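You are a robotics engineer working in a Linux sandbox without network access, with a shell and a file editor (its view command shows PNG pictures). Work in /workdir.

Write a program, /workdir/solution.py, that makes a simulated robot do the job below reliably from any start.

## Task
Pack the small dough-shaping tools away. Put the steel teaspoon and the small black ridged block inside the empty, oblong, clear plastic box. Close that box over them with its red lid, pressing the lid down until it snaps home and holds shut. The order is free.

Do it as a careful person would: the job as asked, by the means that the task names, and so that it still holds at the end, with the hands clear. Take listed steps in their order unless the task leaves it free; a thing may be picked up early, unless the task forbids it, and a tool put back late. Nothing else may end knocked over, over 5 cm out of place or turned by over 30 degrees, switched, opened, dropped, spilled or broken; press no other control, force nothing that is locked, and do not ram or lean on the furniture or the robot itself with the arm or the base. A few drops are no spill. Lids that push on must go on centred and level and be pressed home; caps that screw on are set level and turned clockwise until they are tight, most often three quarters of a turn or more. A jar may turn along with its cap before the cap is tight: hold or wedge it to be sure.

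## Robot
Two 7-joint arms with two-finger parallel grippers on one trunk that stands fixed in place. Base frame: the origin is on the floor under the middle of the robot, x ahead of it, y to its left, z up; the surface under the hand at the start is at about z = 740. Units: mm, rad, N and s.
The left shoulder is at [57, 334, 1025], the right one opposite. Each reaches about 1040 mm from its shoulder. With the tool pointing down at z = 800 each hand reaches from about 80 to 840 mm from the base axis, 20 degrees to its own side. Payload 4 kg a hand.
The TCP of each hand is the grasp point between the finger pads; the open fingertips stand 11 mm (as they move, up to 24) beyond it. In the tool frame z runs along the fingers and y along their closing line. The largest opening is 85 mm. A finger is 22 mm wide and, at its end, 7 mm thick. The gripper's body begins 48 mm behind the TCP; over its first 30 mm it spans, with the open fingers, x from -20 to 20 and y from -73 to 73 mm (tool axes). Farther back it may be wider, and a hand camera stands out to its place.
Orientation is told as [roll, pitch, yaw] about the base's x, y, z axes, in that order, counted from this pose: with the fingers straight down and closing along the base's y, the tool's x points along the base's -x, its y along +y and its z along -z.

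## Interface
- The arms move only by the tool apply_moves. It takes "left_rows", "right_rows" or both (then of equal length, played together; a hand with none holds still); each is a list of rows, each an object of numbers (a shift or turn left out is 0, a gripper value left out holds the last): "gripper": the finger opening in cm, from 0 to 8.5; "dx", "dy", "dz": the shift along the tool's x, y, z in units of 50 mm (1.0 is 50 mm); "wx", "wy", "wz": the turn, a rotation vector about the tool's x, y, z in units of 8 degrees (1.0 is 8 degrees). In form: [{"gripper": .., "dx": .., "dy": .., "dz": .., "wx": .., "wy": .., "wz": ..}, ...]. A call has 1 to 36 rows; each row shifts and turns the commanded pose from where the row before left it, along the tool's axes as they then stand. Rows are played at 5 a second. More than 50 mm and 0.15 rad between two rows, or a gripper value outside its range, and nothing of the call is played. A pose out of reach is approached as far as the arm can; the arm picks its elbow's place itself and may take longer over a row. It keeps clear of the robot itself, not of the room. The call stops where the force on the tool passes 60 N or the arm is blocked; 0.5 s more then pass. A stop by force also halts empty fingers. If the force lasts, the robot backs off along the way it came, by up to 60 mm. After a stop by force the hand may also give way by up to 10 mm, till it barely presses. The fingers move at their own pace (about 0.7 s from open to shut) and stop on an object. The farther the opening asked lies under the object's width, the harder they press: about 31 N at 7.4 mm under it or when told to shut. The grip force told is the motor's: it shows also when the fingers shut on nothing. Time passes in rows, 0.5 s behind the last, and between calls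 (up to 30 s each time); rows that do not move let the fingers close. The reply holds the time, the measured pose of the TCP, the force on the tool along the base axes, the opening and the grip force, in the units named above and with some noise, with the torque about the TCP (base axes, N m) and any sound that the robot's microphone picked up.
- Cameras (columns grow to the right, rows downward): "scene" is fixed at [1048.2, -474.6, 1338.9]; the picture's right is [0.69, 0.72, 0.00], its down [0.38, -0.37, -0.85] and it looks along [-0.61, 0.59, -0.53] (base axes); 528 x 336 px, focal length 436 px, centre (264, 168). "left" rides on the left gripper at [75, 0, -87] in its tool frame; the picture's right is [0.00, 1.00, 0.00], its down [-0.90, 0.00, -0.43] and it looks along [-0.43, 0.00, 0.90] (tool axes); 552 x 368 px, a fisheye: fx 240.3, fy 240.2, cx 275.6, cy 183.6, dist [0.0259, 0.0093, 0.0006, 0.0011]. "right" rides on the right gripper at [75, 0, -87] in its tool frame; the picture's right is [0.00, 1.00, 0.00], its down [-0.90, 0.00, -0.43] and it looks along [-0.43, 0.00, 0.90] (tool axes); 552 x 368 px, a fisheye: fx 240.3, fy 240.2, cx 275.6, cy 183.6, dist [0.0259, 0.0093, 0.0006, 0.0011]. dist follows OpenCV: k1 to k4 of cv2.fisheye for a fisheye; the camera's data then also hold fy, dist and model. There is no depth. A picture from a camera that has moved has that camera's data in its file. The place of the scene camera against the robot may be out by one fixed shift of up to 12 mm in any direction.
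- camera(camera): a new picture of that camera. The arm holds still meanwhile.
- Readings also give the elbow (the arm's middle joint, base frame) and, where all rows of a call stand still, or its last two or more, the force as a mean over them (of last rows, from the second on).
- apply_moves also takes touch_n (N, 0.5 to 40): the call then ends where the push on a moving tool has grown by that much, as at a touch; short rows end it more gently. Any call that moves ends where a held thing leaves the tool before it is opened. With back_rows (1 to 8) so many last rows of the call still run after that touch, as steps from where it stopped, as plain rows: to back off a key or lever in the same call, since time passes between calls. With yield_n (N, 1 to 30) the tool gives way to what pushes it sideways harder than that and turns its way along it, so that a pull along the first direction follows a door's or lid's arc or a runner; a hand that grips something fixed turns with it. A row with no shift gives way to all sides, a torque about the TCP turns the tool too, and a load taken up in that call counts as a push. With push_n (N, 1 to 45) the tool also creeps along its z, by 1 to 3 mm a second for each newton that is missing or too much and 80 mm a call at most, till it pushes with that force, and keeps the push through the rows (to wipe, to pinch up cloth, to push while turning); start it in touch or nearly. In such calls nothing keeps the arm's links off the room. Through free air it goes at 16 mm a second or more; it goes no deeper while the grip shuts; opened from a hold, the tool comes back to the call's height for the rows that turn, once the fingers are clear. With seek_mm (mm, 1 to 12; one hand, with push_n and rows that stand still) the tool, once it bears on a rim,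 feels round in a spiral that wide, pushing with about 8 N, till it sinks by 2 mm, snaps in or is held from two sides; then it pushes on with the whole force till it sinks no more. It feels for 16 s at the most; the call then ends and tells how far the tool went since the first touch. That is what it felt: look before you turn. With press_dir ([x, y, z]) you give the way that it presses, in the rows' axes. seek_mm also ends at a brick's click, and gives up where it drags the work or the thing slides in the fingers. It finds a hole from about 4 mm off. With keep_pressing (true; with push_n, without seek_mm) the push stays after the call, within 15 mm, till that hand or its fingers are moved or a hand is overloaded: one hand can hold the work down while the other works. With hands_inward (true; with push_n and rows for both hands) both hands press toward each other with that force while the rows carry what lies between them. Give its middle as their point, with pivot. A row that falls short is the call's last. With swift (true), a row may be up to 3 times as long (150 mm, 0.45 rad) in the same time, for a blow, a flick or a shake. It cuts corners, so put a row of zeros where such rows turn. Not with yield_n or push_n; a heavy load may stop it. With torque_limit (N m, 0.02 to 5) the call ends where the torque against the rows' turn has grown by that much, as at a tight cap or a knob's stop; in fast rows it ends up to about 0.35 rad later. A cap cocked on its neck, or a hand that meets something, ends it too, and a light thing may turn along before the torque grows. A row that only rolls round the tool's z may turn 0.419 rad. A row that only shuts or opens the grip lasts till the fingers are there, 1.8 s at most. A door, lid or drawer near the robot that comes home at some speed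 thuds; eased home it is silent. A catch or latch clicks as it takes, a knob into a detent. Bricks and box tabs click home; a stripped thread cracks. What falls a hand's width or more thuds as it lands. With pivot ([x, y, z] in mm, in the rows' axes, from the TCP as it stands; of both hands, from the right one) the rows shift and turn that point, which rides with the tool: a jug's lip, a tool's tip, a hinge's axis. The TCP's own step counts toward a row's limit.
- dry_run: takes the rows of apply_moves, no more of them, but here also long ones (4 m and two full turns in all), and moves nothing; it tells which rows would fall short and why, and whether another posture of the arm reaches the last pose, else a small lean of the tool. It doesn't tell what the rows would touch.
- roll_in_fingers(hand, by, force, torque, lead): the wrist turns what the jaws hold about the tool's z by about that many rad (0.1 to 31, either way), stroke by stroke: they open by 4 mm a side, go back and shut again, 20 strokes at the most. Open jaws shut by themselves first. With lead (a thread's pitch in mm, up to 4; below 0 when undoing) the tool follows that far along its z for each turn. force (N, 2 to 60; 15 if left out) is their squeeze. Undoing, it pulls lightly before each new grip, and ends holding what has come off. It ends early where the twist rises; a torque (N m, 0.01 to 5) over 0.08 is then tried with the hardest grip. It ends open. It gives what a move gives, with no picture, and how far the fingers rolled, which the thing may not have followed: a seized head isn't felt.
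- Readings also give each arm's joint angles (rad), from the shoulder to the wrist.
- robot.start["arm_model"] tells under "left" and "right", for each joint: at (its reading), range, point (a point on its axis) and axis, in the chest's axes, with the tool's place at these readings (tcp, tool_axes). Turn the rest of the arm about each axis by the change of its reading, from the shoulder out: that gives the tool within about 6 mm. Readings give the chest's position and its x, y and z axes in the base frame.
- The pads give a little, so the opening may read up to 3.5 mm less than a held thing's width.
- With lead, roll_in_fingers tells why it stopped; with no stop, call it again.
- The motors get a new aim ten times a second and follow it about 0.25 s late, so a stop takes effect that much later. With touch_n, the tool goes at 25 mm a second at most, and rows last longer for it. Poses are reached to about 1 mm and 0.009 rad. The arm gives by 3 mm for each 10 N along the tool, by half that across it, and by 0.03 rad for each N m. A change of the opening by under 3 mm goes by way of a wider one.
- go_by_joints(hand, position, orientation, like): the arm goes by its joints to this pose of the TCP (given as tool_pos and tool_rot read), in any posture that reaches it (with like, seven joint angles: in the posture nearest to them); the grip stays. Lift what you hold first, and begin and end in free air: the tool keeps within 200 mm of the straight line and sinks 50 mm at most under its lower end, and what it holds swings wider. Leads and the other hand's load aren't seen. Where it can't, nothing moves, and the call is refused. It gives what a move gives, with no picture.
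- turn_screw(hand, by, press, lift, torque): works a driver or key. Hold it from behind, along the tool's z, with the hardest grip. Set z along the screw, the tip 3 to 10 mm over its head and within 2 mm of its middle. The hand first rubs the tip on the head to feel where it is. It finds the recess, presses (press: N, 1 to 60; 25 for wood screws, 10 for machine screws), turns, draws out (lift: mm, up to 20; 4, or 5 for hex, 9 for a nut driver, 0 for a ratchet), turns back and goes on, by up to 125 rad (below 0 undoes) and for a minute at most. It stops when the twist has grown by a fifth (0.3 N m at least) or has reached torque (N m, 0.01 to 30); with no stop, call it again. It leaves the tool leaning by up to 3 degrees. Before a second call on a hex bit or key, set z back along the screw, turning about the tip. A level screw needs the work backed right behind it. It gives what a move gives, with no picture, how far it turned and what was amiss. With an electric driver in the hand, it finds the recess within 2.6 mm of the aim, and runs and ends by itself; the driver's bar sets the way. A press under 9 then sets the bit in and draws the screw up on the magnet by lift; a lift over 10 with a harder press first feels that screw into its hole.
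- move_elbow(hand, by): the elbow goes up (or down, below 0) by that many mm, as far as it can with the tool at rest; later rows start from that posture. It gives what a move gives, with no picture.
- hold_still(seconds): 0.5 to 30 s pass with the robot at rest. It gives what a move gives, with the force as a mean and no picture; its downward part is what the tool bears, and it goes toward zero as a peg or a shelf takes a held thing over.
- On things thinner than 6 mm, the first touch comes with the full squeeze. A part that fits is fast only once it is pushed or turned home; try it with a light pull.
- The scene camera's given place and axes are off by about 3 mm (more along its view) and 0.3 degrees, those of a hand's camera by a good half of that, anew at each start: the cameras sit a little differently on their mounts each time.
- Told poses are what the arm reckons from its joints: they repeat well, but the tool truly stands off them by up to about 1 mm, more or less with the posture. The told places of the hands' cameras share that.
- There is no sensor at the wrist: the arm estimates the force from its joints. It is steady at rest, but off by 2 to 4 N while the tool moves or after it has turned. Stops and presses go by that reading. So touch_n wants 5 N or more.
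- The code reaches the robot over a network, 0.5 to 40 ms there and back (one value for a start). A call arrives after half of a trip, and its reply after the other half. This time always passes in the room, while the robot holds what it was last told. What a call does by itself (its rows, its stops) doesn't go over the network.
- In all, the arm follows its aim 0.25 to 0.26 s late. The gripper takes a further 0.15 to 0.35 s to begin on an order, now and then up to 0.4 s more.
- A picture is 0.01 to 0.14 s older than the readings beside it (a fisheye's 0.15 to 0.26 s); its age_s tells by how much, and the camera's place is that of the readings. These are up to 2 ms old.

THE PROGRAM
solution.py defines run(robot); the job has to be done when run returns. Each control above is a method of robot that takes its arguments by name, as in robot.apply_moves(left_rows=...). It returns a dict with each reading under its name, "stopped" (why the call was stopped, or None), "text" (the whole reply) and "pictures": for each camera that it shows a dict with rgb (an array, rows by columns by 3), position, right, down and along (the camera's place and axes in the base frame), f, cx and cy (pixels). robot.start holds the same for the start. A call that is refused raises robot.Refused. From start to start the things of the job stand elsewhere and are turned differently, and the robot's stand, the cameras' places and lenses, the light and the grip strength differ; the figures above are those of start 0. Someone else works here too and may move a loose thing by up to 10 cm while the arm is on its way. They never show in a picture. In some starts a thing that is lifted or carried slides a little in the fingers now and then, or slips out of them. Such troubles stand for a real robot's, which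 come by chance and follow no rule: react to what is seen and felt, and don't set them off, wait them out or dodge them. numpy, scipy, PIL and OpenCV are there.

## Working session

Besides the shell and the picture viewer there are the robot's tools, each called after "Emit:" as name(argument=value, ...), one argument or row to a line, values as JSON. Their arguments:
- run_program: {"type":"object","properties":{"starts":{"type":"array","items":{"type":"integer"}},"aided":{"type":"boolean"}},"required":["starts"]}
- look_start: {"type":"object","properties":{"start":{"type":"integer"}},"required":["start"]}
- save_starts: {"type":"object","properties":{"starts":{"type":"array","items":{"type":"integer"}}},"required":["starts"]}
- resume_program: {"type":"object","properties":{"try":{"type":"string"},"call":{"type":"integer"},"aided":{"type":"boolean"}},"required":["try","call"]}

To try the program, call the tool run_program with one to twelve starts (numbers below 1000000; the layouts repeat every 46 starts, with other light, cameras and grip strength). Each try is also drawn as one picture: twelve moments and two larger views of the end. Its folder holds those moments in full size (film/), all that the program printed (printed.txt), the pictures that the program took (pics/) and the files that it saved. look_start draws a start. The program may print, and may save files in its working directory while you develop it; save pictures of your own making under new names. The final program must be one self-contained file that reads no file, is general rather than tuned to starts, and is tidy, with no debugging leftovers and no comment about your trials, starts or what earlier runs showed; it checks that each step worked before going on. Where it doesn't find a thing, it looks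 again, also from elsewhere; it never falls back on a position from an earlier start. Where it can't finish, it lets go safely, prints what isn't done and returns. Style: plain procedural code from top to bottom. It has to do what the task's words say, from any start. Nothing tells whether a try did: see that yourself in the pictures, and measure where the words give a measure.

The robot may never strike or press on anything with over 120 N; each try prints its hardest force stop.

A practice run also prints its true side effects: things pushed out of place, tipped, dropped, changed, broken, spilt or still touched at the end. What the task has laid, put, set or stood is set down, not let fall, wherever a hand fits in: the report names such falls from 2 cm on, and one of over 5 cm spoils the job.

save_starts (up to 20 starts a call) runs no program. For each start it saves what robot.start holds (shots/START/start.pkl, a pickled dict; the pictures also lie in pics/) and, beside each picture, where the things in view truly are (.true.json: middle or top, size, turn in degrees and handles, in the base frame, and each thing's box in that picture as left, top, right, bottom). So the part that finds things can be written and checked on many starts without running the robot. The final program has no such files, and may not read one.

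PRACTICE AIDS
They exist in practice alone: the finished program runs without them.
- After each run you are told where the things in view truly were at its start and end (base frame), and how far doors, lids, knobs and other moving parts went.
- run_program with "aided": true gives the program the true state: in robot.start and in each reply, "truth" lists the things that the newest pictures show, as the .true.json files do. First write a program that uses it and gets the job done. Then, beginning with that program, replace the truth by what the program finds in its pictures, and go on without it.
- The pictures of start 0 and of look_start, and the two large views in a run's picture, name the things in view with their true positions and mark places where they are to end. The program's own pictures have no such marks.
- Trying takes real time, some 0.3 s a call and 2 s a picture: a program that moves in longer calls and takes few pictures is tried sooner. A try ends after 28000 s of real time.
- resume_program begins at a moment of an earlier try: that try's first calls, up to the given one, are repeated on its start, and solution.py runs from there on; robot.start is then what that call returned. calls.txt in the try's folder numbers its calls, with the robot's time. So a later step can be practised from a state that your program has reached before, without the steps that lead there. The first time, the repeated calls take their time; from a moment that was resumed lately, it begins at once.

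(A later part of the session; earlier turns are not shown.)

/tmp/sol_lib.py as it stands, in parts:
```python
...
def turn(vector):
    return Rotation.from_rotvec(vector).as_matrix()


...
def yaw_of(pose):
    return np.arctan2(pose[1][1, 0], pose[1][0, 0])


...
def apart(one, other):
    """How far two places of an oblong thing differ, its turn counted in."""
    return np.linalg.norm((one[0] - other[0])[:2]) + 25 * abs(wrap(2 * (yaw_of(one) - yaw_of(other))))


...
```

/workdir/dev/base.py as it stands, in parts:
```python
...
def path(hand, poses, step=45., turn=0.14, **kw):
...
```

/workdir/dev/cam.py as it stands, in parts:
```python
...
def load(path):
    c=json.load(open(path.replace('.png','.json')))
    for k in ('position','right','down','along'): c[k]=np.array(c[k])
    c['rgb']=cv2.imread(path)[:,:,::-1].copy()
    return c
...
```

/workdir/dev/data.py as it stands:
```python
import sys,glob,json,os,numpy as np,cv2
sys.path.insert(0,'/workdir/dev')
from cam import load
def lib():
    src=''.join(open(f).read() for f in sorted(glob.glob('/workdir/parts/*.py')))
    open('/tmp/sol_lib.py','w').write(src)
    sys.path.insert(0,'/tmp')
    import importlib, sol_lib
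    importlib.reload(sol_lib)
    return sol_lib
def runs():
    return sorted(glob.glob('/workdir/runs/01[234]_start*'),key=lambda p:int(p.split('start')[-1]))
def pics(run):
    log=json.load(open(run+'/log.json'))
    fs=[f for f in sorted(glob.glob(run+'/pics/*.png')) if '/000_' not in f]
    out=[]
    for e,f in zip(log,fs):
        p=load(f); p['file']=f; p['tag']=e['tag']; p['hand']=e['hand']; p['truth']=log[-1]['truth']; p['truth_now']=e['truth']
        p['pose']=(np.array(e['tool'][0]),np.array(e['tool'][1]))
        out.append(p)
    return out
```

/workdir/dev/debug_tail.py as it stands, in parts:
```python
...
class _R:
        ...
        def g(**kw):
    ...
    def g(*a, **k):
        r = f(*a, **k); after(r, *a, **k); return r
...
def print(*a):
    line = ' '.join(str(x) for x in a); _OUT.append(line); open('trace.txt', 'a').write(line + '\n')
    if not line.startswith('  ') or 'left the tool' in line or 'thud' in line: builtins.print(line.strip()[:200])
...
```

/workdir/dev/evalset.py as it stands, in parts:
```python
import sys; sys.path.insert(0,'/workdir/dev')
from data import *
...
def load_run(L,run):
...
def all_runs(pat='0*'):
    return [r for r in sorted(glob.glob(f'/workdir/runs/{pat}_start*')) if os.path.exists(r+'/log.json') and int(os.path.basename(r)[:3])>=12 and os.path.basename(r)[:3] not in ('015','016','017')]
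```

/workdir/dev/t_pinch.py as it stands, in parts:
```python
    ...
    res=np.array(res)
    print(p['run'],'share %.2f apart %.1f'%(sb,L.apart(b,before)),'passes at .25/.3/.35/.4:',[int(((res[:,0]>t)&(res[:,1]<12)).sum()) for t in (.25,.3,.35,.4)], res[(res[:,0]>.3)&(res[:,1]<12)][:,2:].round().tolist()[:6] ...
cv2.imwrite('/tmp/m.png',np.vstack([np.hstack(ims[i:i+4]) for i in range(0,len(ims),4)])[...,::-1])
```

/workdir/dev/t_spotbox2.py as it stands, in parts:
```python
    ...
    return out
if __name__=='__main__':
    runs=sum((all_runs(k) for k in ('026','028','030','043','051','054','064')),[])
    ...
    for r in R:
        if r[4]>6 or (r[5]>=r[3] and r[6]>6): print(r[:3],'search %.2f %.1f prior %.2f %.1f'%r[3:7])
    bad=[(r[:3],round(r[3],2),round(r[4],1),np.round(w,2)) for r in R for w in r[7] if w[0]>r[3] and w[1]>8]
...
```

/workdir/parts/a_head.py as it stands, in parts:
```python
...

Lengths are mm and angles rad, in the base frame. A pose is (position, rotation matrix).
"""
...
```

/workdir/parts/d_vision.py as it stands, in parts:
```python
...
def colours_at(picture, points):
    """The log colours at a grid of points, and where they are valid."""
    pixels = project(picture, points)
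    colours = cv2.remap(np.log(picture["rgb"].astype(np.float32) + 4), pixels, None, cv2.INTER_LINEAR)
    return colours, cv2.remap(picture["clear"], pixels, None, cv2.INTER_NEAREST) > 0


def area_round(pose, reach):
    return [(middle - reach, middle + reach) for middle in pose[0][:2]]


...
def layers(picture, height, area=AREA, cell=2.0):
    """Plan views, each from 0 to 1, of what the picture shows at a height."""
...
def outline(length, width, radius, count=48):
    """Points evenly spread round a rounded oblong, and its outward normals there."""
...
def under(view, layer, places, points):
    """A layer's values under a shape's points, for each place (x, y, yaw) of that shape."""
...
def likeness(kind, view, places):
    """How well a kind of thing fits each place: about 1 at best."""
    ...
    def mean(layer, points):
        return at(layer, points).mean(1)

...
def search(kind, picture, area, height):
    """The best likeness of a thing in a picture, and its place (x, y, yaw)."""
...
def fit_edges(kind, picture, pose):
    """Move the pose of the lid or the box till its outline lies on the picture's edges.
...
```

Emit:
run_program(
  starts=[187,193,194,195,197,209,213,214,217,218,219,220],
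  aided=true,
)

```text
start 187: the program ran to its end; ended at 306 s after 160 calls; force stops 0; side effects: none; picture: runs/068_start187/film.png
truly, at the start (base frame, mm): teaspoon middle [965.0, 156.0, 747.0], turned 156.0 degrees; food box top [803.0, 85.0, 744.0], turned -66.0 degrees; small ridged block middle [929.0, -10.0, 746.0], turned -98.0 degrees; food box middle [803.0, 85.0, 770.0], turned -66.0 degrees; lid middle [730.0, -170.0, 753.0], turned -90.0 degrees
truly, at the end (base frame, mm): teaspoon middle [793.0, 83.0, 751.0], turned 111.0 degrees; food box top [791.0, 82.0, 744.0], turned -69.0 degrees; food box middle [791.0, 82.0, 770.0], turned -69.0 degrees
END clock 305.5 calls 160 cpu 39

start 193: the program ran to its end; ended at 270 s after 148 calls; force stops 0; side effects: none; picture: runs/068_start193/film.png
truly, at the start (base frame, mm): teaspoon middle [747.0, 172.0, 747.0], turned 57.0 degrees; food box top [891.0, -56.0, 744.0], turned 41.0 degrees; small ridged block middle [936.0, 228.0, 746.0], turned 147.0 degrees; food box middle [891.0, -56.0, 770.0], turned 41.0 degrees; lid middle [780.0, -270.0, 753.0], turned -90.0 degrees
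truly, at the end (base frame, mm): teaspoon middle [885.0, -53.0, 751.0], turned 42.0 degrees; food box top [884.0, -53.0, 744.0], turned 41.0 degrees; food box middle [884.0, -53.0, 770.0], turned 41.0 degrees
END clock 270.5 calls 148 cpu 32

start 194: the program ran to its end; ended at 247 s after 133 calls; force stops 0; side effects: none; picture: runs/068_start194/film.png
truly, at the start (base frame, mm): teaspoon middle [669.0, 198.0, 747.0], turned 27.0 degrees; food box top [880.0, 148.0, 744.0], turned 8.0 degrees; small ridged block middle [702.0, 350.0, 746.0], turned -21.0 degrees; food box middle [880.0, 148.0, 770.0], turned 8.0 degrees; lid middle [730.0, -170.0, 753.0], turned -90.0 degrees
truly, at the end (base frame, mm): small ridged block middle [874.0, 138.0, 750.0], turned -170.0 degrees; food box middle [871.0, 141.0, 770.0], turned 9.0 degrees
END clock 247.5 calls 133 cpu 33

start 195: the program ran to its end; ended at 267 s after 153 calls; force stops 0; side effects: none; picture: runs/068_start195/film.png
truly, at the start (base frame, mm): teaspoon middle [765.0, 337.0, 747.0], turned 102.0 degrees; food box top [721.0, -46.0, 744.0], turned -68.0 degrees; small ridged block middle [864.0, 223.0, 746.0], turned -116.0 degrees; food box middle [721.0, -46.0, 770.0], turned -68.0 degrees
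truly, at the end (base frame, mm): teaspoon middle [718.0, -38.0, 757.0], turned 114.0 degrees; food box top [715.0, -40.0, 744.0], turned -68.0 degrees; small ridged block middle [726.0, -41.0, 750.0], turned -70.0 degrees; food box middle [715.0, -40.0, 770.0], turned -68.0 degrees; lid middle [715.0, -40.0, 799.0], turned 112.0 degrees
While putting the spoon and the block in the box: the block is not in the grip, which reads 0.0 mm
END clock 267.2 calls 153 cpu 31

start 197: the program ran to its end; ended at 291 s after 156 calls; force stops 0; side effects: none; picture: runs/068_start197/film.png
truly, at the start (base frame, mm): teaspoon middle [703.0, 439.0, 747.0], turned 2.0 degrees; small ridged block middle [1005.0, 64.0, 746.0], turned -8.0 degrees; food box middle [751.0, -13.0, 770.0], turned 58.0 degrees; lid middle [730.0, -220.0, 753.0], turned -90.0 degrees
truly, at the end (base frame, mm): food box top [742.0, -6.0, 744.0], turned 60.0 degrees; food box middle [742.0, -6.0, 770.0], turned 60.0 degrees
While putting the spoon and the block in the box: the spoon is not in the grip, which reads 0.0 mm
END clock 290.6 calls 156 cpu 34

start 209: the program ran to its end; ended at 240 s after 134 calls; force stops 0; side effects: none; picture: runs/068_start209/film.png
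truly, at the start (base frame, mm): teaspoon middle [679.0, 318.0, 747.0], turned -65.0 degrees; food box top [899.0, 42.0, 744.0], turned -9.0 degrees; small ridged block middle [789.0, 342.0, 746.0], turned 123.0 degrees; food box middle [899.0, 42.0, 770.0], turned -9.0 degrees; lid middle [680.0, -170.0, 753.0], turned -90.0 degrees
truly, at the end (base frame, mm): teaspoon middle [886.0, 51.0, 760.0], turned -8.0 degrees; food box middle [885.0, 50.0, 770.0], turned -9.0 degrees
END clock 240.0 calls 134 cpu 34

start 213: the program ran to its end; ended at 347 s after 186 calls; force stops 0; side effects: none; picture: runs/068_start213/film.png
truly, at the start (base frame, mm): teaspoon middle [736.0, 141.0, 747.0], turned -51.0 degrees; food box top [866.0, -52.0, 744.0], turned 179.0 degrees; small ridged block middle [849.0, 108.0, 746.0], turned 42.0 degrees; food box middle [866.0, -52.0, 770.0], turned 179.0 degrees
truly, at the end (base frame, mm): teaspoon middle [855.0, -49.0, 751.0], turned -3.0 degrees; food box top [854.0, -51.0, 744.0], turned 178.0 degrees; small ridged block middle [842.0, -65.0, 755.0], turned -11.0 degrees; food box middle [854.0, -51.0, 770.0], turned 178.0 degrees
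#98 t=186.0 right stop=row 7 (right hand): the held thing left the tool [] F=[-2.0, 0.4, -0.3] w=0.0
While shutting the box: the right hand stopped short: stopped in row 7 (right hand): the held thing left the tool; the commanded pose is now the measured one
#123 t=234.7 right stop=row 7 (right hand): the held thing left the tool [] F=[1.1, 2.5, -1.3] w=0.0
While shutting the box: the right hand stopped short: stopped in row 7 (right hand): the held thing left the tool; the commanded pose is now the measured one
END clock 346.7 calls 186 cpu 35

start 214: the program ran to its end; ended at 369 s after 215 calls; force stops 0; side effects: none; picture: runs/068_start214/film.png
truly, at the start (base frame, mm): teaspoon middle [726.0, 267.0, 747.0], turned 105.0 degrees; food box top [756.0, 34.0, 744.0], turned 123.0 degrees; small ridged block middle [891.0, 258.0, 746.0], turned -87.0 degrees; food box middle [756.0, 34.0, 770.0], turned 123.0 degrees
truly, at the end (base frame, mm): teaspoon middle [744.0, 25.0, 751.0], turned 128.0 degrees; food box top [749.0, 28.0, 744.0], turned 123.0 degrees; food box middle [749.0, 28.0, 770.0], turned 123.0 degrees
While putting the spoon and the block in the box: the spoon is not in the grip, which reads 5.6 mm
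#23 t=57.1 left stop=row 4 (left hand): the held thing left the tool [] F=[-1.5, -0.1, -1.3] w=0.0
#78 t=144.4 left stop=row 7 (left hand): the held thing left the tool [] F=[0.5, -1.9, -0.6] w=0.0
While putting the spoon and the block in the box: the left hand stopped short: stopped in row 7 (left hand): the held thing left the tool; the commanded pose is now the measured one
#152 t=261.7 right stop=row 7 (right hand): the held thing left the tool [] F=[0.5, 0.9, -1.1] w=0.0
While shutting the box: the right hand stopped short: stopped in row 7 (right hand): the held thing left the tool; the commanded pose is now the measured one
END clock 369.4 calls 215 cpu 36

start 217: the program ran to its end; ended at 305 s after 166 calls; force stops 0; side effects: none; picture: runs/068_start217/film.png
truly, at the start (base frame, mm): teaspoon middle [759.0, 276.0, 747.0], turned 73.0 degrees; food box top [978.0, 70.0, 744.0], turned -42.0 degrees; small ridged block middle [698.0, 366.0, 746.0], turned -88.0 degrees; food box middle [978.0, 70.0, 770.0], turned -42.0 degrees
truly, at the end (base frame, mm): food box middle [967.0, 63.0, 770.0], turned -42.0 degrees
While putting the spoon and the block in the box: the spoon is not in the grip, which reads 0.0 mm
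END clock 304.8 calls 166 cpu 33

start 218: the program ran to its end; ended at 264 s after 147 calls; force stops 0; side effects: none; picture: runs/068_start218/film.png
truly, at the start (base frame, mm): teaspoon middle [871.0, 259.0, 747.0], turned -145.0 degrees; food box top [807.0, 56.0, 744.0], turned 59.0 degrees; small ridged block middle [738.0, 395.0, 746.0], turned 164.0 degrees; food box middle [807.0, 56.0, 770.0], turned 59.0 degrees
truly, at the end (base frame, mm): teaspoon middle [796.0, 53.0, 757.0], turned -122.0 degrees; food box top [798.0, 53.0, 744.0], turned 59.0 degrees; food box middle [798.0, 53.0, 770.0], turned 59.0 degrees
END clock 264.0 calls 147 cpu 30

start 219: the program ran to its end; ended at 385 s after 222 calls; force stops 0; side effects: none; picture: runs/068_start219/film.png
truly, at the start (base frame, mm): teaspoon middle [730.0, 266.0, 747.0], turned -2.0 degrees; food box top [914.0, 150.0, 744.0], turned 2.0 degrees; small ridged block middle [802.0, 478.0, 746.0], turned 157.0 degrees; food box middle [914.0, 150.0, 770.0], turned 2.0 degrees; lid middle [730.0, -170.0, 753.0], turned -90.0 degrees
truly, at the end (base frame, mm): food box middle [903.0, 147.0, 770.0], turned 4.0 degrees
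While putting the spoon and the block in the box: the fingers landed on the box
While putting the spoon and the block in the box: can't find the box
#105 t=194.0 left stop=row 5 (left hand): the held thing left the tool [] F=[0.2, -1.5, -0.5] w=0.0
While putting the spoon and the block in the box: the block is not in the grip, which reads 0.0 mm
END clock 385.2 calls 222 cpu 54

start 220: the program ran to its end; ended at 451 s after 254 calls; force stops 0; side effects: none; picture: runs/068_start220/film.png
truly, at the start (base frame, mm): teaspoon middle [651.0, 337.0, 747.0], turned -17.0 degrees; food box top [865.0, -25.0, 744.0], turned 24.0 degrees; small ridged block middle [766.0, 265.0, 746.0], turned -86.0 degrees; food box middle [865.0, -25.0, 770.0], turned 24.0 degrees; lid middle [730.0, -220.0, 753.0], turned -90.0 degrees
truly, at the end (base frame, mm): teaspoon middle [859.0, -19.0, 760.0], turned 21.0 degrees; food box middle [858.0, -20.0, 770.0], turned 23.0 degrees
#38 t=88.5 left stop=row 5 (left hand): the held thing left the tool [] F=[-0.9, -0.9, 0.2] w=0.0
While putting the spoon and the block in the box: the block is not in the grip, which reads 0.0 mm
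#59 t=120.4 left stop=row 5 (left hand): the held thing left the tool [] F=[-0.9, 0.3, 0.4] w=0.0
While putting the spoon and the block in the box: the block is not in the grip, which reads 0.0 mm
#81 t=153.5 left stop=row 8 (left hand): the held thing left the tool [] F=[1.6, 0.4, 0.9] w=0.0
While putting the spoon and the block in the box: the left hand stopped short: stopped in row 8 (left hand): the held thing left the tool; the commanded pose is now the measured one
While shutting the box: the lid does not sit on the box
#159 t=282.4 right stop= ['heard: thud'] F=[0.8, -1.2, -0.7] w=38.8
#160 t=283.3 right stop=row 2 (right hand): the held thing left the tool [] F=[0.8, -0.7, -2.4] w=0.0
While setting the lid down: the right hand stopped short: stopped in row 2 (right hand): the held thing left the tool; the commanded pose is now the measured one
#188 t=334.7 right stop=row 7 (right hand): the held thing left the tool [] F=[1.1, -0.4, 1.6] w=0.0
While shutting the box: the right hand stopped short: stopped in row 7 (right hand): the held thing left the tool; the commanded pose is now the measured one
END clock 450.9 calls 254 cpu 43
```

```bash
cd /workdir; cut -c1-170 runs/068_start219/trace.txt | head -36; echo ....; cut -c1-200 runs/068_start220/trace.txt | sed -n '/MEASURE right box/,$p' | head -60
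```

```text
  #14 survey block at [801.5 479.9 747. ] yaw 158 err [-0.5  1.9] 1.3 truez 746.0 tilt 0
  #14 survey spoon at [727.2 267.2 747. ] yaw -2 err [-2.8  1.2] 0.1 truez 747.0 tilt 0
  #14 survey lid at [ 731.9 -169.1  753. ] yaw -90 err [1.9 0.9] -0.4 truez 753.0 tilt 3
  #14 survey box at [914.3 151.9 801. ] yaw 1 err [0.3 1.9] -1.1 truez 770.0 tilt 0
  #14 edge 554.0
  #14 rearrange ['spoon', 'block'] ('box', array([-195.,  -60.,    0.]))
  #16 spot box at [912.5 150.8 801. ] yaw 2 err [-1.5  0.8] 0.0 truez 770.0 tilt 0
  #16 rearrange ['spoon', 'block'] ('box', array([-195.,  -60.,    0.]))
      #20 t=55.0 left stop=row 5 (left hand): TOUCH [] F=[-0.6, -0.5, -1.1] w=34.9
  #20 touch_down 19.719914795331306 z 823.0 w 34.9
While putting the spoon and the block in the box: the fingers landed on the box
  #24 spot lid at [ 731.  -169.4  753. ] yaw -90 err [1.  0.6] -0.2 truez 753.0 tilt 3
  #28 spot box None (true [988.0, 194.0, 770.0])
  #30 spot box None (true [988.0, 194.0, 770.0])
  #32 spot box None (true [988.0, 194.0, 770.0])
While putting the spoon and the block in the box: can't find the box
  #75 spot lid at [ 730.9 -170.1  753. ] yaw -90 err [ 0.9 -0.1] -0.3 truez 753.0 tilt 3
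  #78 spot box at [988.7 195.4 801. ] yaw 6 err [0.7 1.4] -0.3 truez 770.0 tilt 0
  #80 spot block at [800.3 479.2 747. ] yaw 159 err [-1.7  1.2] 1.7 truez 746.0 tilt 0
  #82 spot spoon at [728.6 266.4 747. ] yaw -1 err [-1.4  0.4] 0.6 truez 747.0 tilt 0
  #82 rearrange ['spoon', 'block'] ('box', array([-270., -105.,    0.]))
  #84 spot box at [988.3 193.9 801. ] yaw 6 err [ 0.3 -0.1] 0.4 truez 770.0 tilt 0
  #84 rearrange ['spoon', 'block'] ('box', array([-270., -105.,    0.]))
  #88 touch_down None z 803.2 w 35.3
  #90 grip left box 10.8
  #93 released [array([665.8, 123. , 805. ])]
  #97 spot box at [716.4  88.4 801. ] yaw 5 err [-0.6  1.4] -0.1 truez 770.0 tilt 0
  #97 shifted box [-270. -105.    0.]
  #97 plan block ('left', 0.35, 1, 1)
  #99 spot block at [802.5 472.3 747. ] yaw 159 err [ 0.5 -5.7] 1.7 truez 746.0 tilt 0
  #103 touch_down None z 762.1 w 80.3
  #104 grip left block 60.1
      #105 t=194.0 left stop=row 5 (left hand): the held thing left the tool [] F=[0.2, -1.5, -0.5] w=0.0
While putting the spoon and the block in the box: the block is not in the grip, which reads 0.0 mm
  #106 released [array([799.2, 466.4, 824.6])]
  #110 spot lid at [ 730.7 -170.1  753. ] yaw -90 err [ 0.7 -0.1] -0.2 truez 753.0 tilt 3
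....
  #134 MEASURE right box at [698.3  53.3 801. ] yaw 24 err [-0.7 -0.7] -0.6 truez 770.0 tilt 0
  #136 spot lid at [ 726.6 -217.9  753. ] yaw -90 err [-3.4  2.1] -0.2 truez 753.0 tilt 3
  #138 spot lid at [ 731.6 -223.   753. ] yaw -90 err [ 1.6 -3. ] -0.2 truez 753.0 tilt 3
  #138 MEASURE right lid at [ 729.1 -220.4  753. ] yaw -90 err [-0.9 -0.4] -0.2 truez 753.0 tilt 3
  #142 touch_down None z 767.7 w 40.5
  #146 grip right lid 50.0
  #147 in hand [94.8 -1.4  8. ] [ 1.   0.8 -0.3] F [-0.5 -0.1 -0.5] dz -0.6 lid z 753.9 lid at [ 728.4 -223.6  753.9] yaw -89 err [ 0.4 -1.6] -0.1 truez 753.0 tilt 3
  #150 spot box at [701.4  55.3 801. ] yaw 24 err [2.4 1.3] -0.7 truez 770.0 tilt 0
  #152 in hand [95.4 -1.1 17. ] [ 1.1 -5.3 -0.1] F [-1.  -0.6  1.6] dz -0.4 lid z 883.1 lid at [668.7  47.5 883.1] yaw 25 err [0.7 1.5] 0.0 truez 882.0 tilt 16
  #157 touch_down None z 806.2 w 50.0
While shutting the box: the lid does not sit on the box
      #159 t=282.4 right stop= ['heard: thud'] F=[0.8, -1.2, -0.7] w=38.8
      #160 t=283.3 right stop=row 2 (right hand): the held thing left the tool [] F=[0.8, -0.7, -2.4] w=0.0
While setting the lid down: the right hand stopped short: stopped in row 2 (right hand): the held thing left the tool; the commanded pose is now the measured one
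  #161 released [array([ 726.3, -129.2,  834.4])]
  #165 spot lid at [ 728.2 -216.6  753. ] yaw -90 err [1.2 2.4] -0.2 truez 753.0 tilt 3
  #168 spot box at [705.4  59.6 801. ] yaw 23 err [2.4 0.6] 0.1 truez 770.0 tilt 0
  #171 spot box at [705.8  56.7 801. ] yaw 23 err [ 2.8 -2.3] -0.1 truez 770.0 tilt 0
  #173 spot box at [699.   60.7 801. ] yaw 23 err [-4.   1.7] 0.0 truez 770.0 tilt 0
  #173 MEASURE right box at [702.4  58.7 801. ] yaw 23 err [-0.6 -0.3] -0.0 truez 770.0 tilt 0
  #175 spot lid at [ 723.2 -216.1  753. ] yaw -90 err [-3.8  2.9] -0.1 truez 753.0 tilt 3
  #177 spot lid at [ 727.7 -222.4  753. ] yaw -90 err [ 0.7 -3.4] -0.3 truez 753.0 tilt 3
  #177 MEASURE right lid at [ 725.4 -219.2  753. ] yaw -90 err [-1.6 -0.2] -0.2 truez 753.0 tilt 3
  #181 touch_down None z 768.3 w 40.1
  #185 grip right lid 50.0
  #186 in hand [95.6 -1.4  9.2] [-0.5  0.9  0.2] F [ 0.8 -0.2  2.4] dz 0.8 lid z 754.1 lid at [ 727.5 -227.   754.1] yaw -90 err [ 0.5 -2. ] -0.4 truez 753.0 tilt 3
      #188 t=334.7 right stop=row 7 (right hand): the held thing left the tool [] F=[1.1, -0.4, 1.6] w=0.0
While shutting the box: the right hand stopped short: stopped in row 7 (right hand): the held thing left the tool; the commanded pose is now the measured one
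  #189 released [array([ 727.2, -128.4,  867.7])]
  #192 spot lid at [ 729.7 -222.7  753. ] yaw -91 err [0.7 2.3] -0.1 truez 753.0 tilt 3
  #195 spot box at [705.2  60.2 801. ] yaw 23 err [2.2 1.2] 0.0 truez 770.0 tilt 0
  #198 spot box at [705.3  57.6 801. ] yaw 23 err [ 2.3 -1.4] -0.1 truez 770.0 tilt 0
  #200 spot box at [698.9  59.6 801. ] yaw 23 err [-4.1  0.6] 0.0 truez 770.0 tilt 0
  #200 MEASURE right box at [702.1  58.6 801. ] yaw 23 err [-0.9 -0.4] -0.0 truez 770.0 tilt 0
  #202 spot lid at [ 725.4 -222.4  753. ] yaw -91 err [-3.6  2.6] -0.1 truez 753.0 tilt 3
  #204 spot lid at [ 730.2 -227.7  753. ] yaw -91 err [ 1.2 -2.7] -0.1 truez 753.0 tilt 3
  #204 MEASURE right lid at [ 727.8 -225.   753. ] yaw -91 err [-1.2 -0. ] -0.1 truez 753.0 tilt 3
  #208 touch_down None z 768.9 w 40.5
  #212 grip right lid 50.0
  #213 in hand [93.8 -0.8  8.3] [0.9 0.8 0.1] F [0.1 1.1 0. ] dz -0.4 lid z 753.9 lid at [ 728.3 -231.3  753.9] yaw -91 err [ 0.3 -2.3] -0.2 truez 753.0 tilt 3
  #216 spot box at [705.3  60.8 801. ] yaw 23 err [2.3 1.8] -0.3 truez 770.0 tilt 0
  #218 in hand [94.1 -1.2 14.8] [ 0.  -3.5  0.2] F [-1.3 -0.7  1.8] dz 0.4 lid z 884.5 lid at [675.8  49.8 884.5] yaw 23 err [0.8 1.8] -0.1 truez 883.0 tilt 17
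      #223 t=399.7 right stop=row 3 (right hand): TOUCH [] F=[-0.3, 0.0, 1.1] w=50.0
  #223 touch_down -3.054223193619123 z 808.5 w 50.0
  #224 released [array([620.8,  24.2, 808. ])]
  #229 spot lid at [708.3  61.8 801. ] yaw 23 err [0.3 0.8] -0.2 truez 801.0 tilt 0
      #233 t=416.0 left stop=row 8 (left hand): TOUCH [] F=[-0.3, 1.5, 1.2] w=0.0
  #233 touch_down -1.336352085016756 z 829.4 w 0.0
  #233 touch lid left lean 0
      #235 t=418.2 left stop= ['heard: snap'] F=[-4.6, 1.2, 16.5] w=0.0
  #239 spot lid at [712.4  63.7 801. ] yaw 23 err [1.4 1.7] 0.0 truez 799.0 tilt 0
      #243 t=429.3 left stop=row 8 (left hand): TOUCH [] F=[-0.4, 0.4, 1.4] w=40.1
  #243 touch_down -2.15563139244 z 829.5 w 40.1
  #243 touch lid left lean 28
  #249 spot lid at [860.6 -19.2 801. ] yaw 23 err [2.6 0.8] 0.2 truez 799.0 tilt 0
  #249 shifted lid [146.3 -84.1   0. ]
  #253 spot lid at [859.8 -17.7 801. ] yaw 23 err [1.8 2.3] 0.3 truez 799.0 tilt 0
END clock 450.9 calls 254 cpu 43
```

```bash
cd /workdir && cat > /tmp/v.py <<'PY'
import sys; sys.path.insert(0,'/workdir/dev')
from evalset import *
L=lib(); np.set_printoptions(precision=1,suppress=True)
ims=[]
tp=(np.array([988.,194,801]),L.turn(L.UP*np.radians(6)))
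for p in load_run(L,'/workdir/runs/068_start219'):
    if 27<p['n']<86:
        s,a=L.search('box',p,L.area_round(tp,220),L.RIM)
        v=L.layers(p,L.RIM,L.area_round(tp,220))
        st=L.likeness('box',v,[[988,194,np.radians(6)]])[0]
        b,sb=L.fit_edges('box',p,tp)
        d=np.linalg.norm((p['position']-tp[0])[:2])
        print(p['n'],p['hand'],'dist %.0f'%d,'search %.2f'%s,a,'at truth %.2f'%st,'share %.2f'%sb,(b[0]-tp[0]))
        if d<260: 
            im=p['rgb'].copy(); cv2.putText(im,str(p['n']),(5,20),0,.7,(255,255,0),2); ims.append(im)
ims=ims[:9]
while len(ims)%3: ims.append(ims[0]*0)
cv2.imwrite('/tmp/m.png',np.vstack([np.hstack(ims[i:i+3]) for i in range(0,len(ims),3)])[...,::-1])
PY
python /tmp/v.py
```

```text
28 left dist 117 search 0.25 [988.2 192.3   0.1] at truth 0.16 share 0.47 [ 0.4  1.5 -8.1]
30 left dist 139 search 0.06 [952.5 206.1   1.6] at truth 0.02 share 0.42 [  6.   11.3 -24.8]
32 left dist 131 search 0.11 [987.6 194.3   0.1] at truth 0.09 share 0.31 [-1.1  1.   0. ]
35 right dist 479 search 0.00 None at truth 0.00 share 0.00 [0. 0. 0.]
37 right dist 419 search 0.00 [951.  122.    2.4] at truth 0.00 share 0.16 [-1.1 -5.1  0. ]
39 right dist 387 search 0.13 [953.  223.8   1.6] at truth 0.00 share 0.33 [ 12.5   8.9 -10. ]
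42 left dist 331 search 0.00 None at truth 0.00 share 0.00 [0. 0. 0.]
44 left dist 235 search 0.00 [936.  217.    1.5] at truth 0.00 share 0.13 [-5.2 -5.7  0.3]
46 left dist 173 search 0.04 [950.9 234.8   1.6] at truth 0.01 share 0.22 [ 7.8 -0.4  0.3]
48 left dist 406 search 0.00 None at truth 0.00 share 0.00 [0. 0. 0.]
50 left dist 330 search 0.01 [934.  329.    1.5] at truth 0.00 share 0.00 [0. 0. 0.]
52 left dist 289 search 0.04 [950.  247.1   1.6] at truth 0.01 share 0.34 [ 2.  16.5 14.8]
55 right dist 379 search 0.00 None at truth 0.00 share 0.00 [0. 0. 0.]
57 right dist 299 search 0.00 [925. 101.   1.] at truth 0.00 share 0.10 [-6.6  5.5 -0.5]
59 right dist 260 search 0.04 [975.1 198.9   2.1] at truth 0.00 share 0.50 [ 4.2  2.7 -9.1]
61 right dist 585 search 0.00 None at truth 0.00 share 0.00 [0. 0. 0.]
63 right dist 535 search 0.00 None at truth 0.00 share 0.00 [0. 0. 0.]
65 right dist 512 search 0.01 [963.   57.    1.7] at truth 0.00 share 0.00 [0. 0. 0.]
68 left dist 320 search 0.00 None at truth 0.00 share 0.00 [0. 0. 0.]
70 left dist 219 search 0.01 [935.  250.    1.7] at truth 0.00 share 0.00 [0. 0. 0.]
72 left dist 150 search 0.05 [987.4 191.8   0.1] at truth 0.04 share 0.41 [  3.8   9.9 -26. ]
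75 right dist 414 search 0.00 None at truth 0.00 share 0.00 [0. 0. 0.]
78 left dist 117 search 0.27 [988.8 192.2   0.1] at truth 0.17 share 0.49 [ 0.7  1.4 -7.5]
80 left dist 327 search 0.00 [915. 399.   1.] at truth 0.00 share 0.00 [0. 0. 0.]
82 left dist 204 search 0.00 None at truth 0.00 share 0.00 [0. 0. 0.]
84 left dist 67 search 0.38 [989.6 193.5   0.1] at truth 0.25 share 0.45 [ 0.3 -0.1 -5.6]
```

View /tmp/m.png

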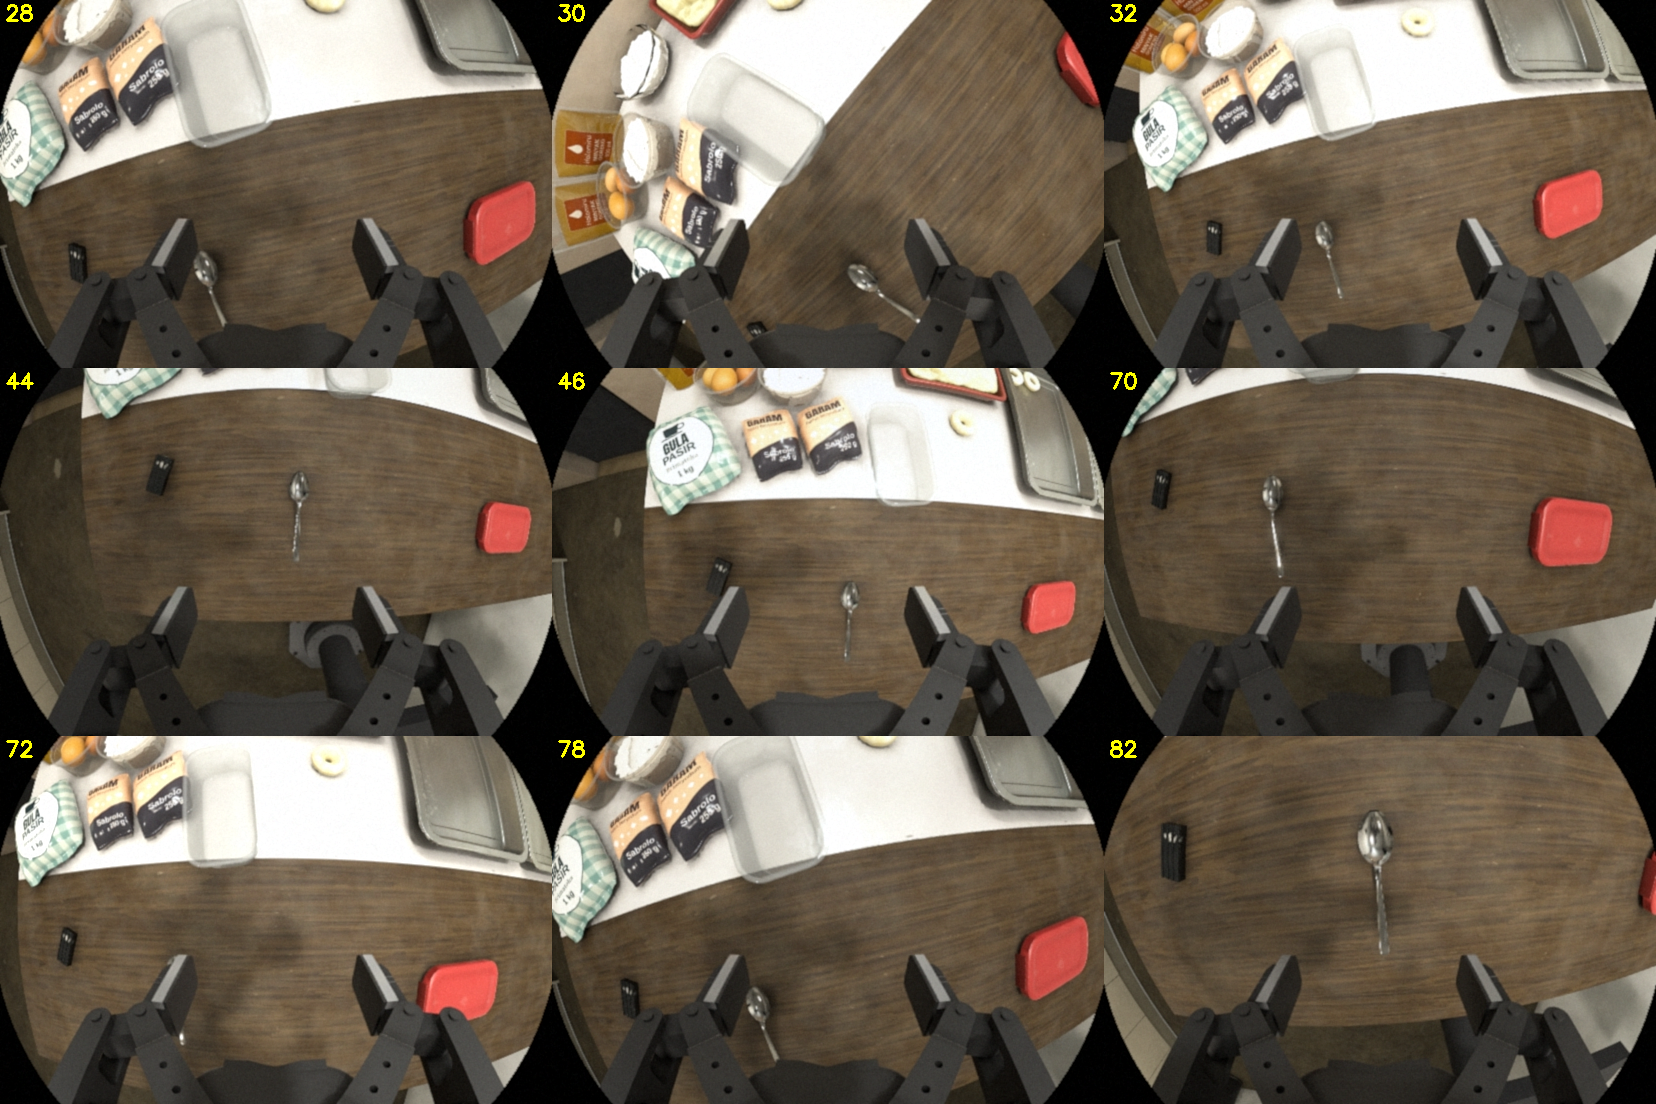

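```bash
cd /workdir && cat > dev/mk_boxset.py <<'PY'
import sys; sys.path.insert(0,'/workdir/dev')
from evalset import *
from multiprocessing import Pool
import pickle
L=lib()
def work(run):
    out=[]
    try:
      for p in load_run(L,run):
        if 'box' not in p['truth']: continue
        t=p['truth']['box']; tp=(np.r_[t['centre'][:2],L.RIM],L.turn(L.UP*np.radians(t['yaw'])))
        lid=p['truth'].get('lid')
        if lid and lid['centre'][2]>790 and not p['held']: continue
        if np.linalg.norm((p['position']-tp[0])[:2])>420: continue
        if p['things'] and 'box' in p['things'] and L.apart(tuple(np.array(v) for v in p['things']['box']),tp)>110: continue
        v=L.layers(p,L.RIM,L.area_round(tp,130))
        rim=L.outline(175,103,30,40)[0]; pl=[[*tp[0][:2],L.yaw_of(tp)]]
        seen=L.under(v,'seen',pl,rim).mean(); pale=L.under(v,'pale',pl,rim).mean()
        if seen<0.5: continue
        out.append(dict(run=p['run'],n=p['n'],file=p['file'],tp=tp,seen=seen,pale=pale,held=p['held'],pose=p['pose'],wood=p['wood'],mat=p['mat'],clear=np.packbits(p['clear']),position=p['position'],things=p['things']))
    except Exception as e: print(run,'ERR',repr(e))
    return out
if __name__=='__main__':
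    runs=sum((all_runs(k) for k in ('026','028','043','051','054','064','068')),[])
    with Pool(2) as P: R=sum(P.map(work,runs),[])
    pickle.dump(R,open('/workdir/dev/boxset.pkl','wb'))
    print(len(R), np.histogram([r['pale']/r['seen'] for r in R],np.arange(0,1.01,.1))[0])
PY
OMP_NUM_THREADS=1 timeout 570 python dev/mk_boxset.py
cat > dev/boxset.py <<'PY'
import sys; sys.path.insert(0,'/workdir/dev')
from evalset import *
import pickle
R=pickle.load(open('/workdir/dev/boxset.pkl','rb'))
def pic(r):
    p=load(r['file']); h,w=p['rgb'].shape[:2]
    return dict(p,position=r['position'],wood=r['wood'],mat=r['mat'],clear=np.unpackbits(r['clear'])[:h*w].reshape(h,w))
PY
cat > /tmp/v.py <<'PY'
import sys; sys.path.insert(0,'/workdir/dev')
from boxset import *
L=lib()
S=[r for r in R if r['pale']/r['seen']>0.5]
print(len(S)); S=S[::max(1,len(S)//28)][:28]
ims=[]
for r in S:
    p=pic(r); tp=r['tp']
    x,y=np.meshgrid(np.arange(-110,110,.8),np.arange(-80,80,.8),indexing='ij')
    pts=tp[0]+np.dstack([x,y,0*x])@tp[1].T
    c,v=L.colours_at(p,pts); g=c[...,1]; top=np.percentile(g[v],90)
    im=cv2.cvtColor((np.clip((g-top+.45)/.5,0,1)*255).astype(np.uint8),cv2.COLOR_GRAY2BGR)
    for q in L.outline(161,89,23,16)[0]: cv2.circle(im,(int((q[1]+80)/.8),int((q[0]+110)/.8)),1,(0,0,255),-1)
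    cv2.putText(im,r['run'].replace('start','')+':%d'%r['n'],(2,12),0,.45,(0,200,255),1); ims.append(im)
while len(ims)%7: ims.append(ims[0]*0)
cv2.imwrite('/tmp/m.png',np.vstack([np.hstack(ims[i:i+7]) for i in range(0,len(ims),7)]))
PY
python /tmp/v.py
```

```text
1879 [1710   43   35   42    7   25   13    4    0    0]
37
```

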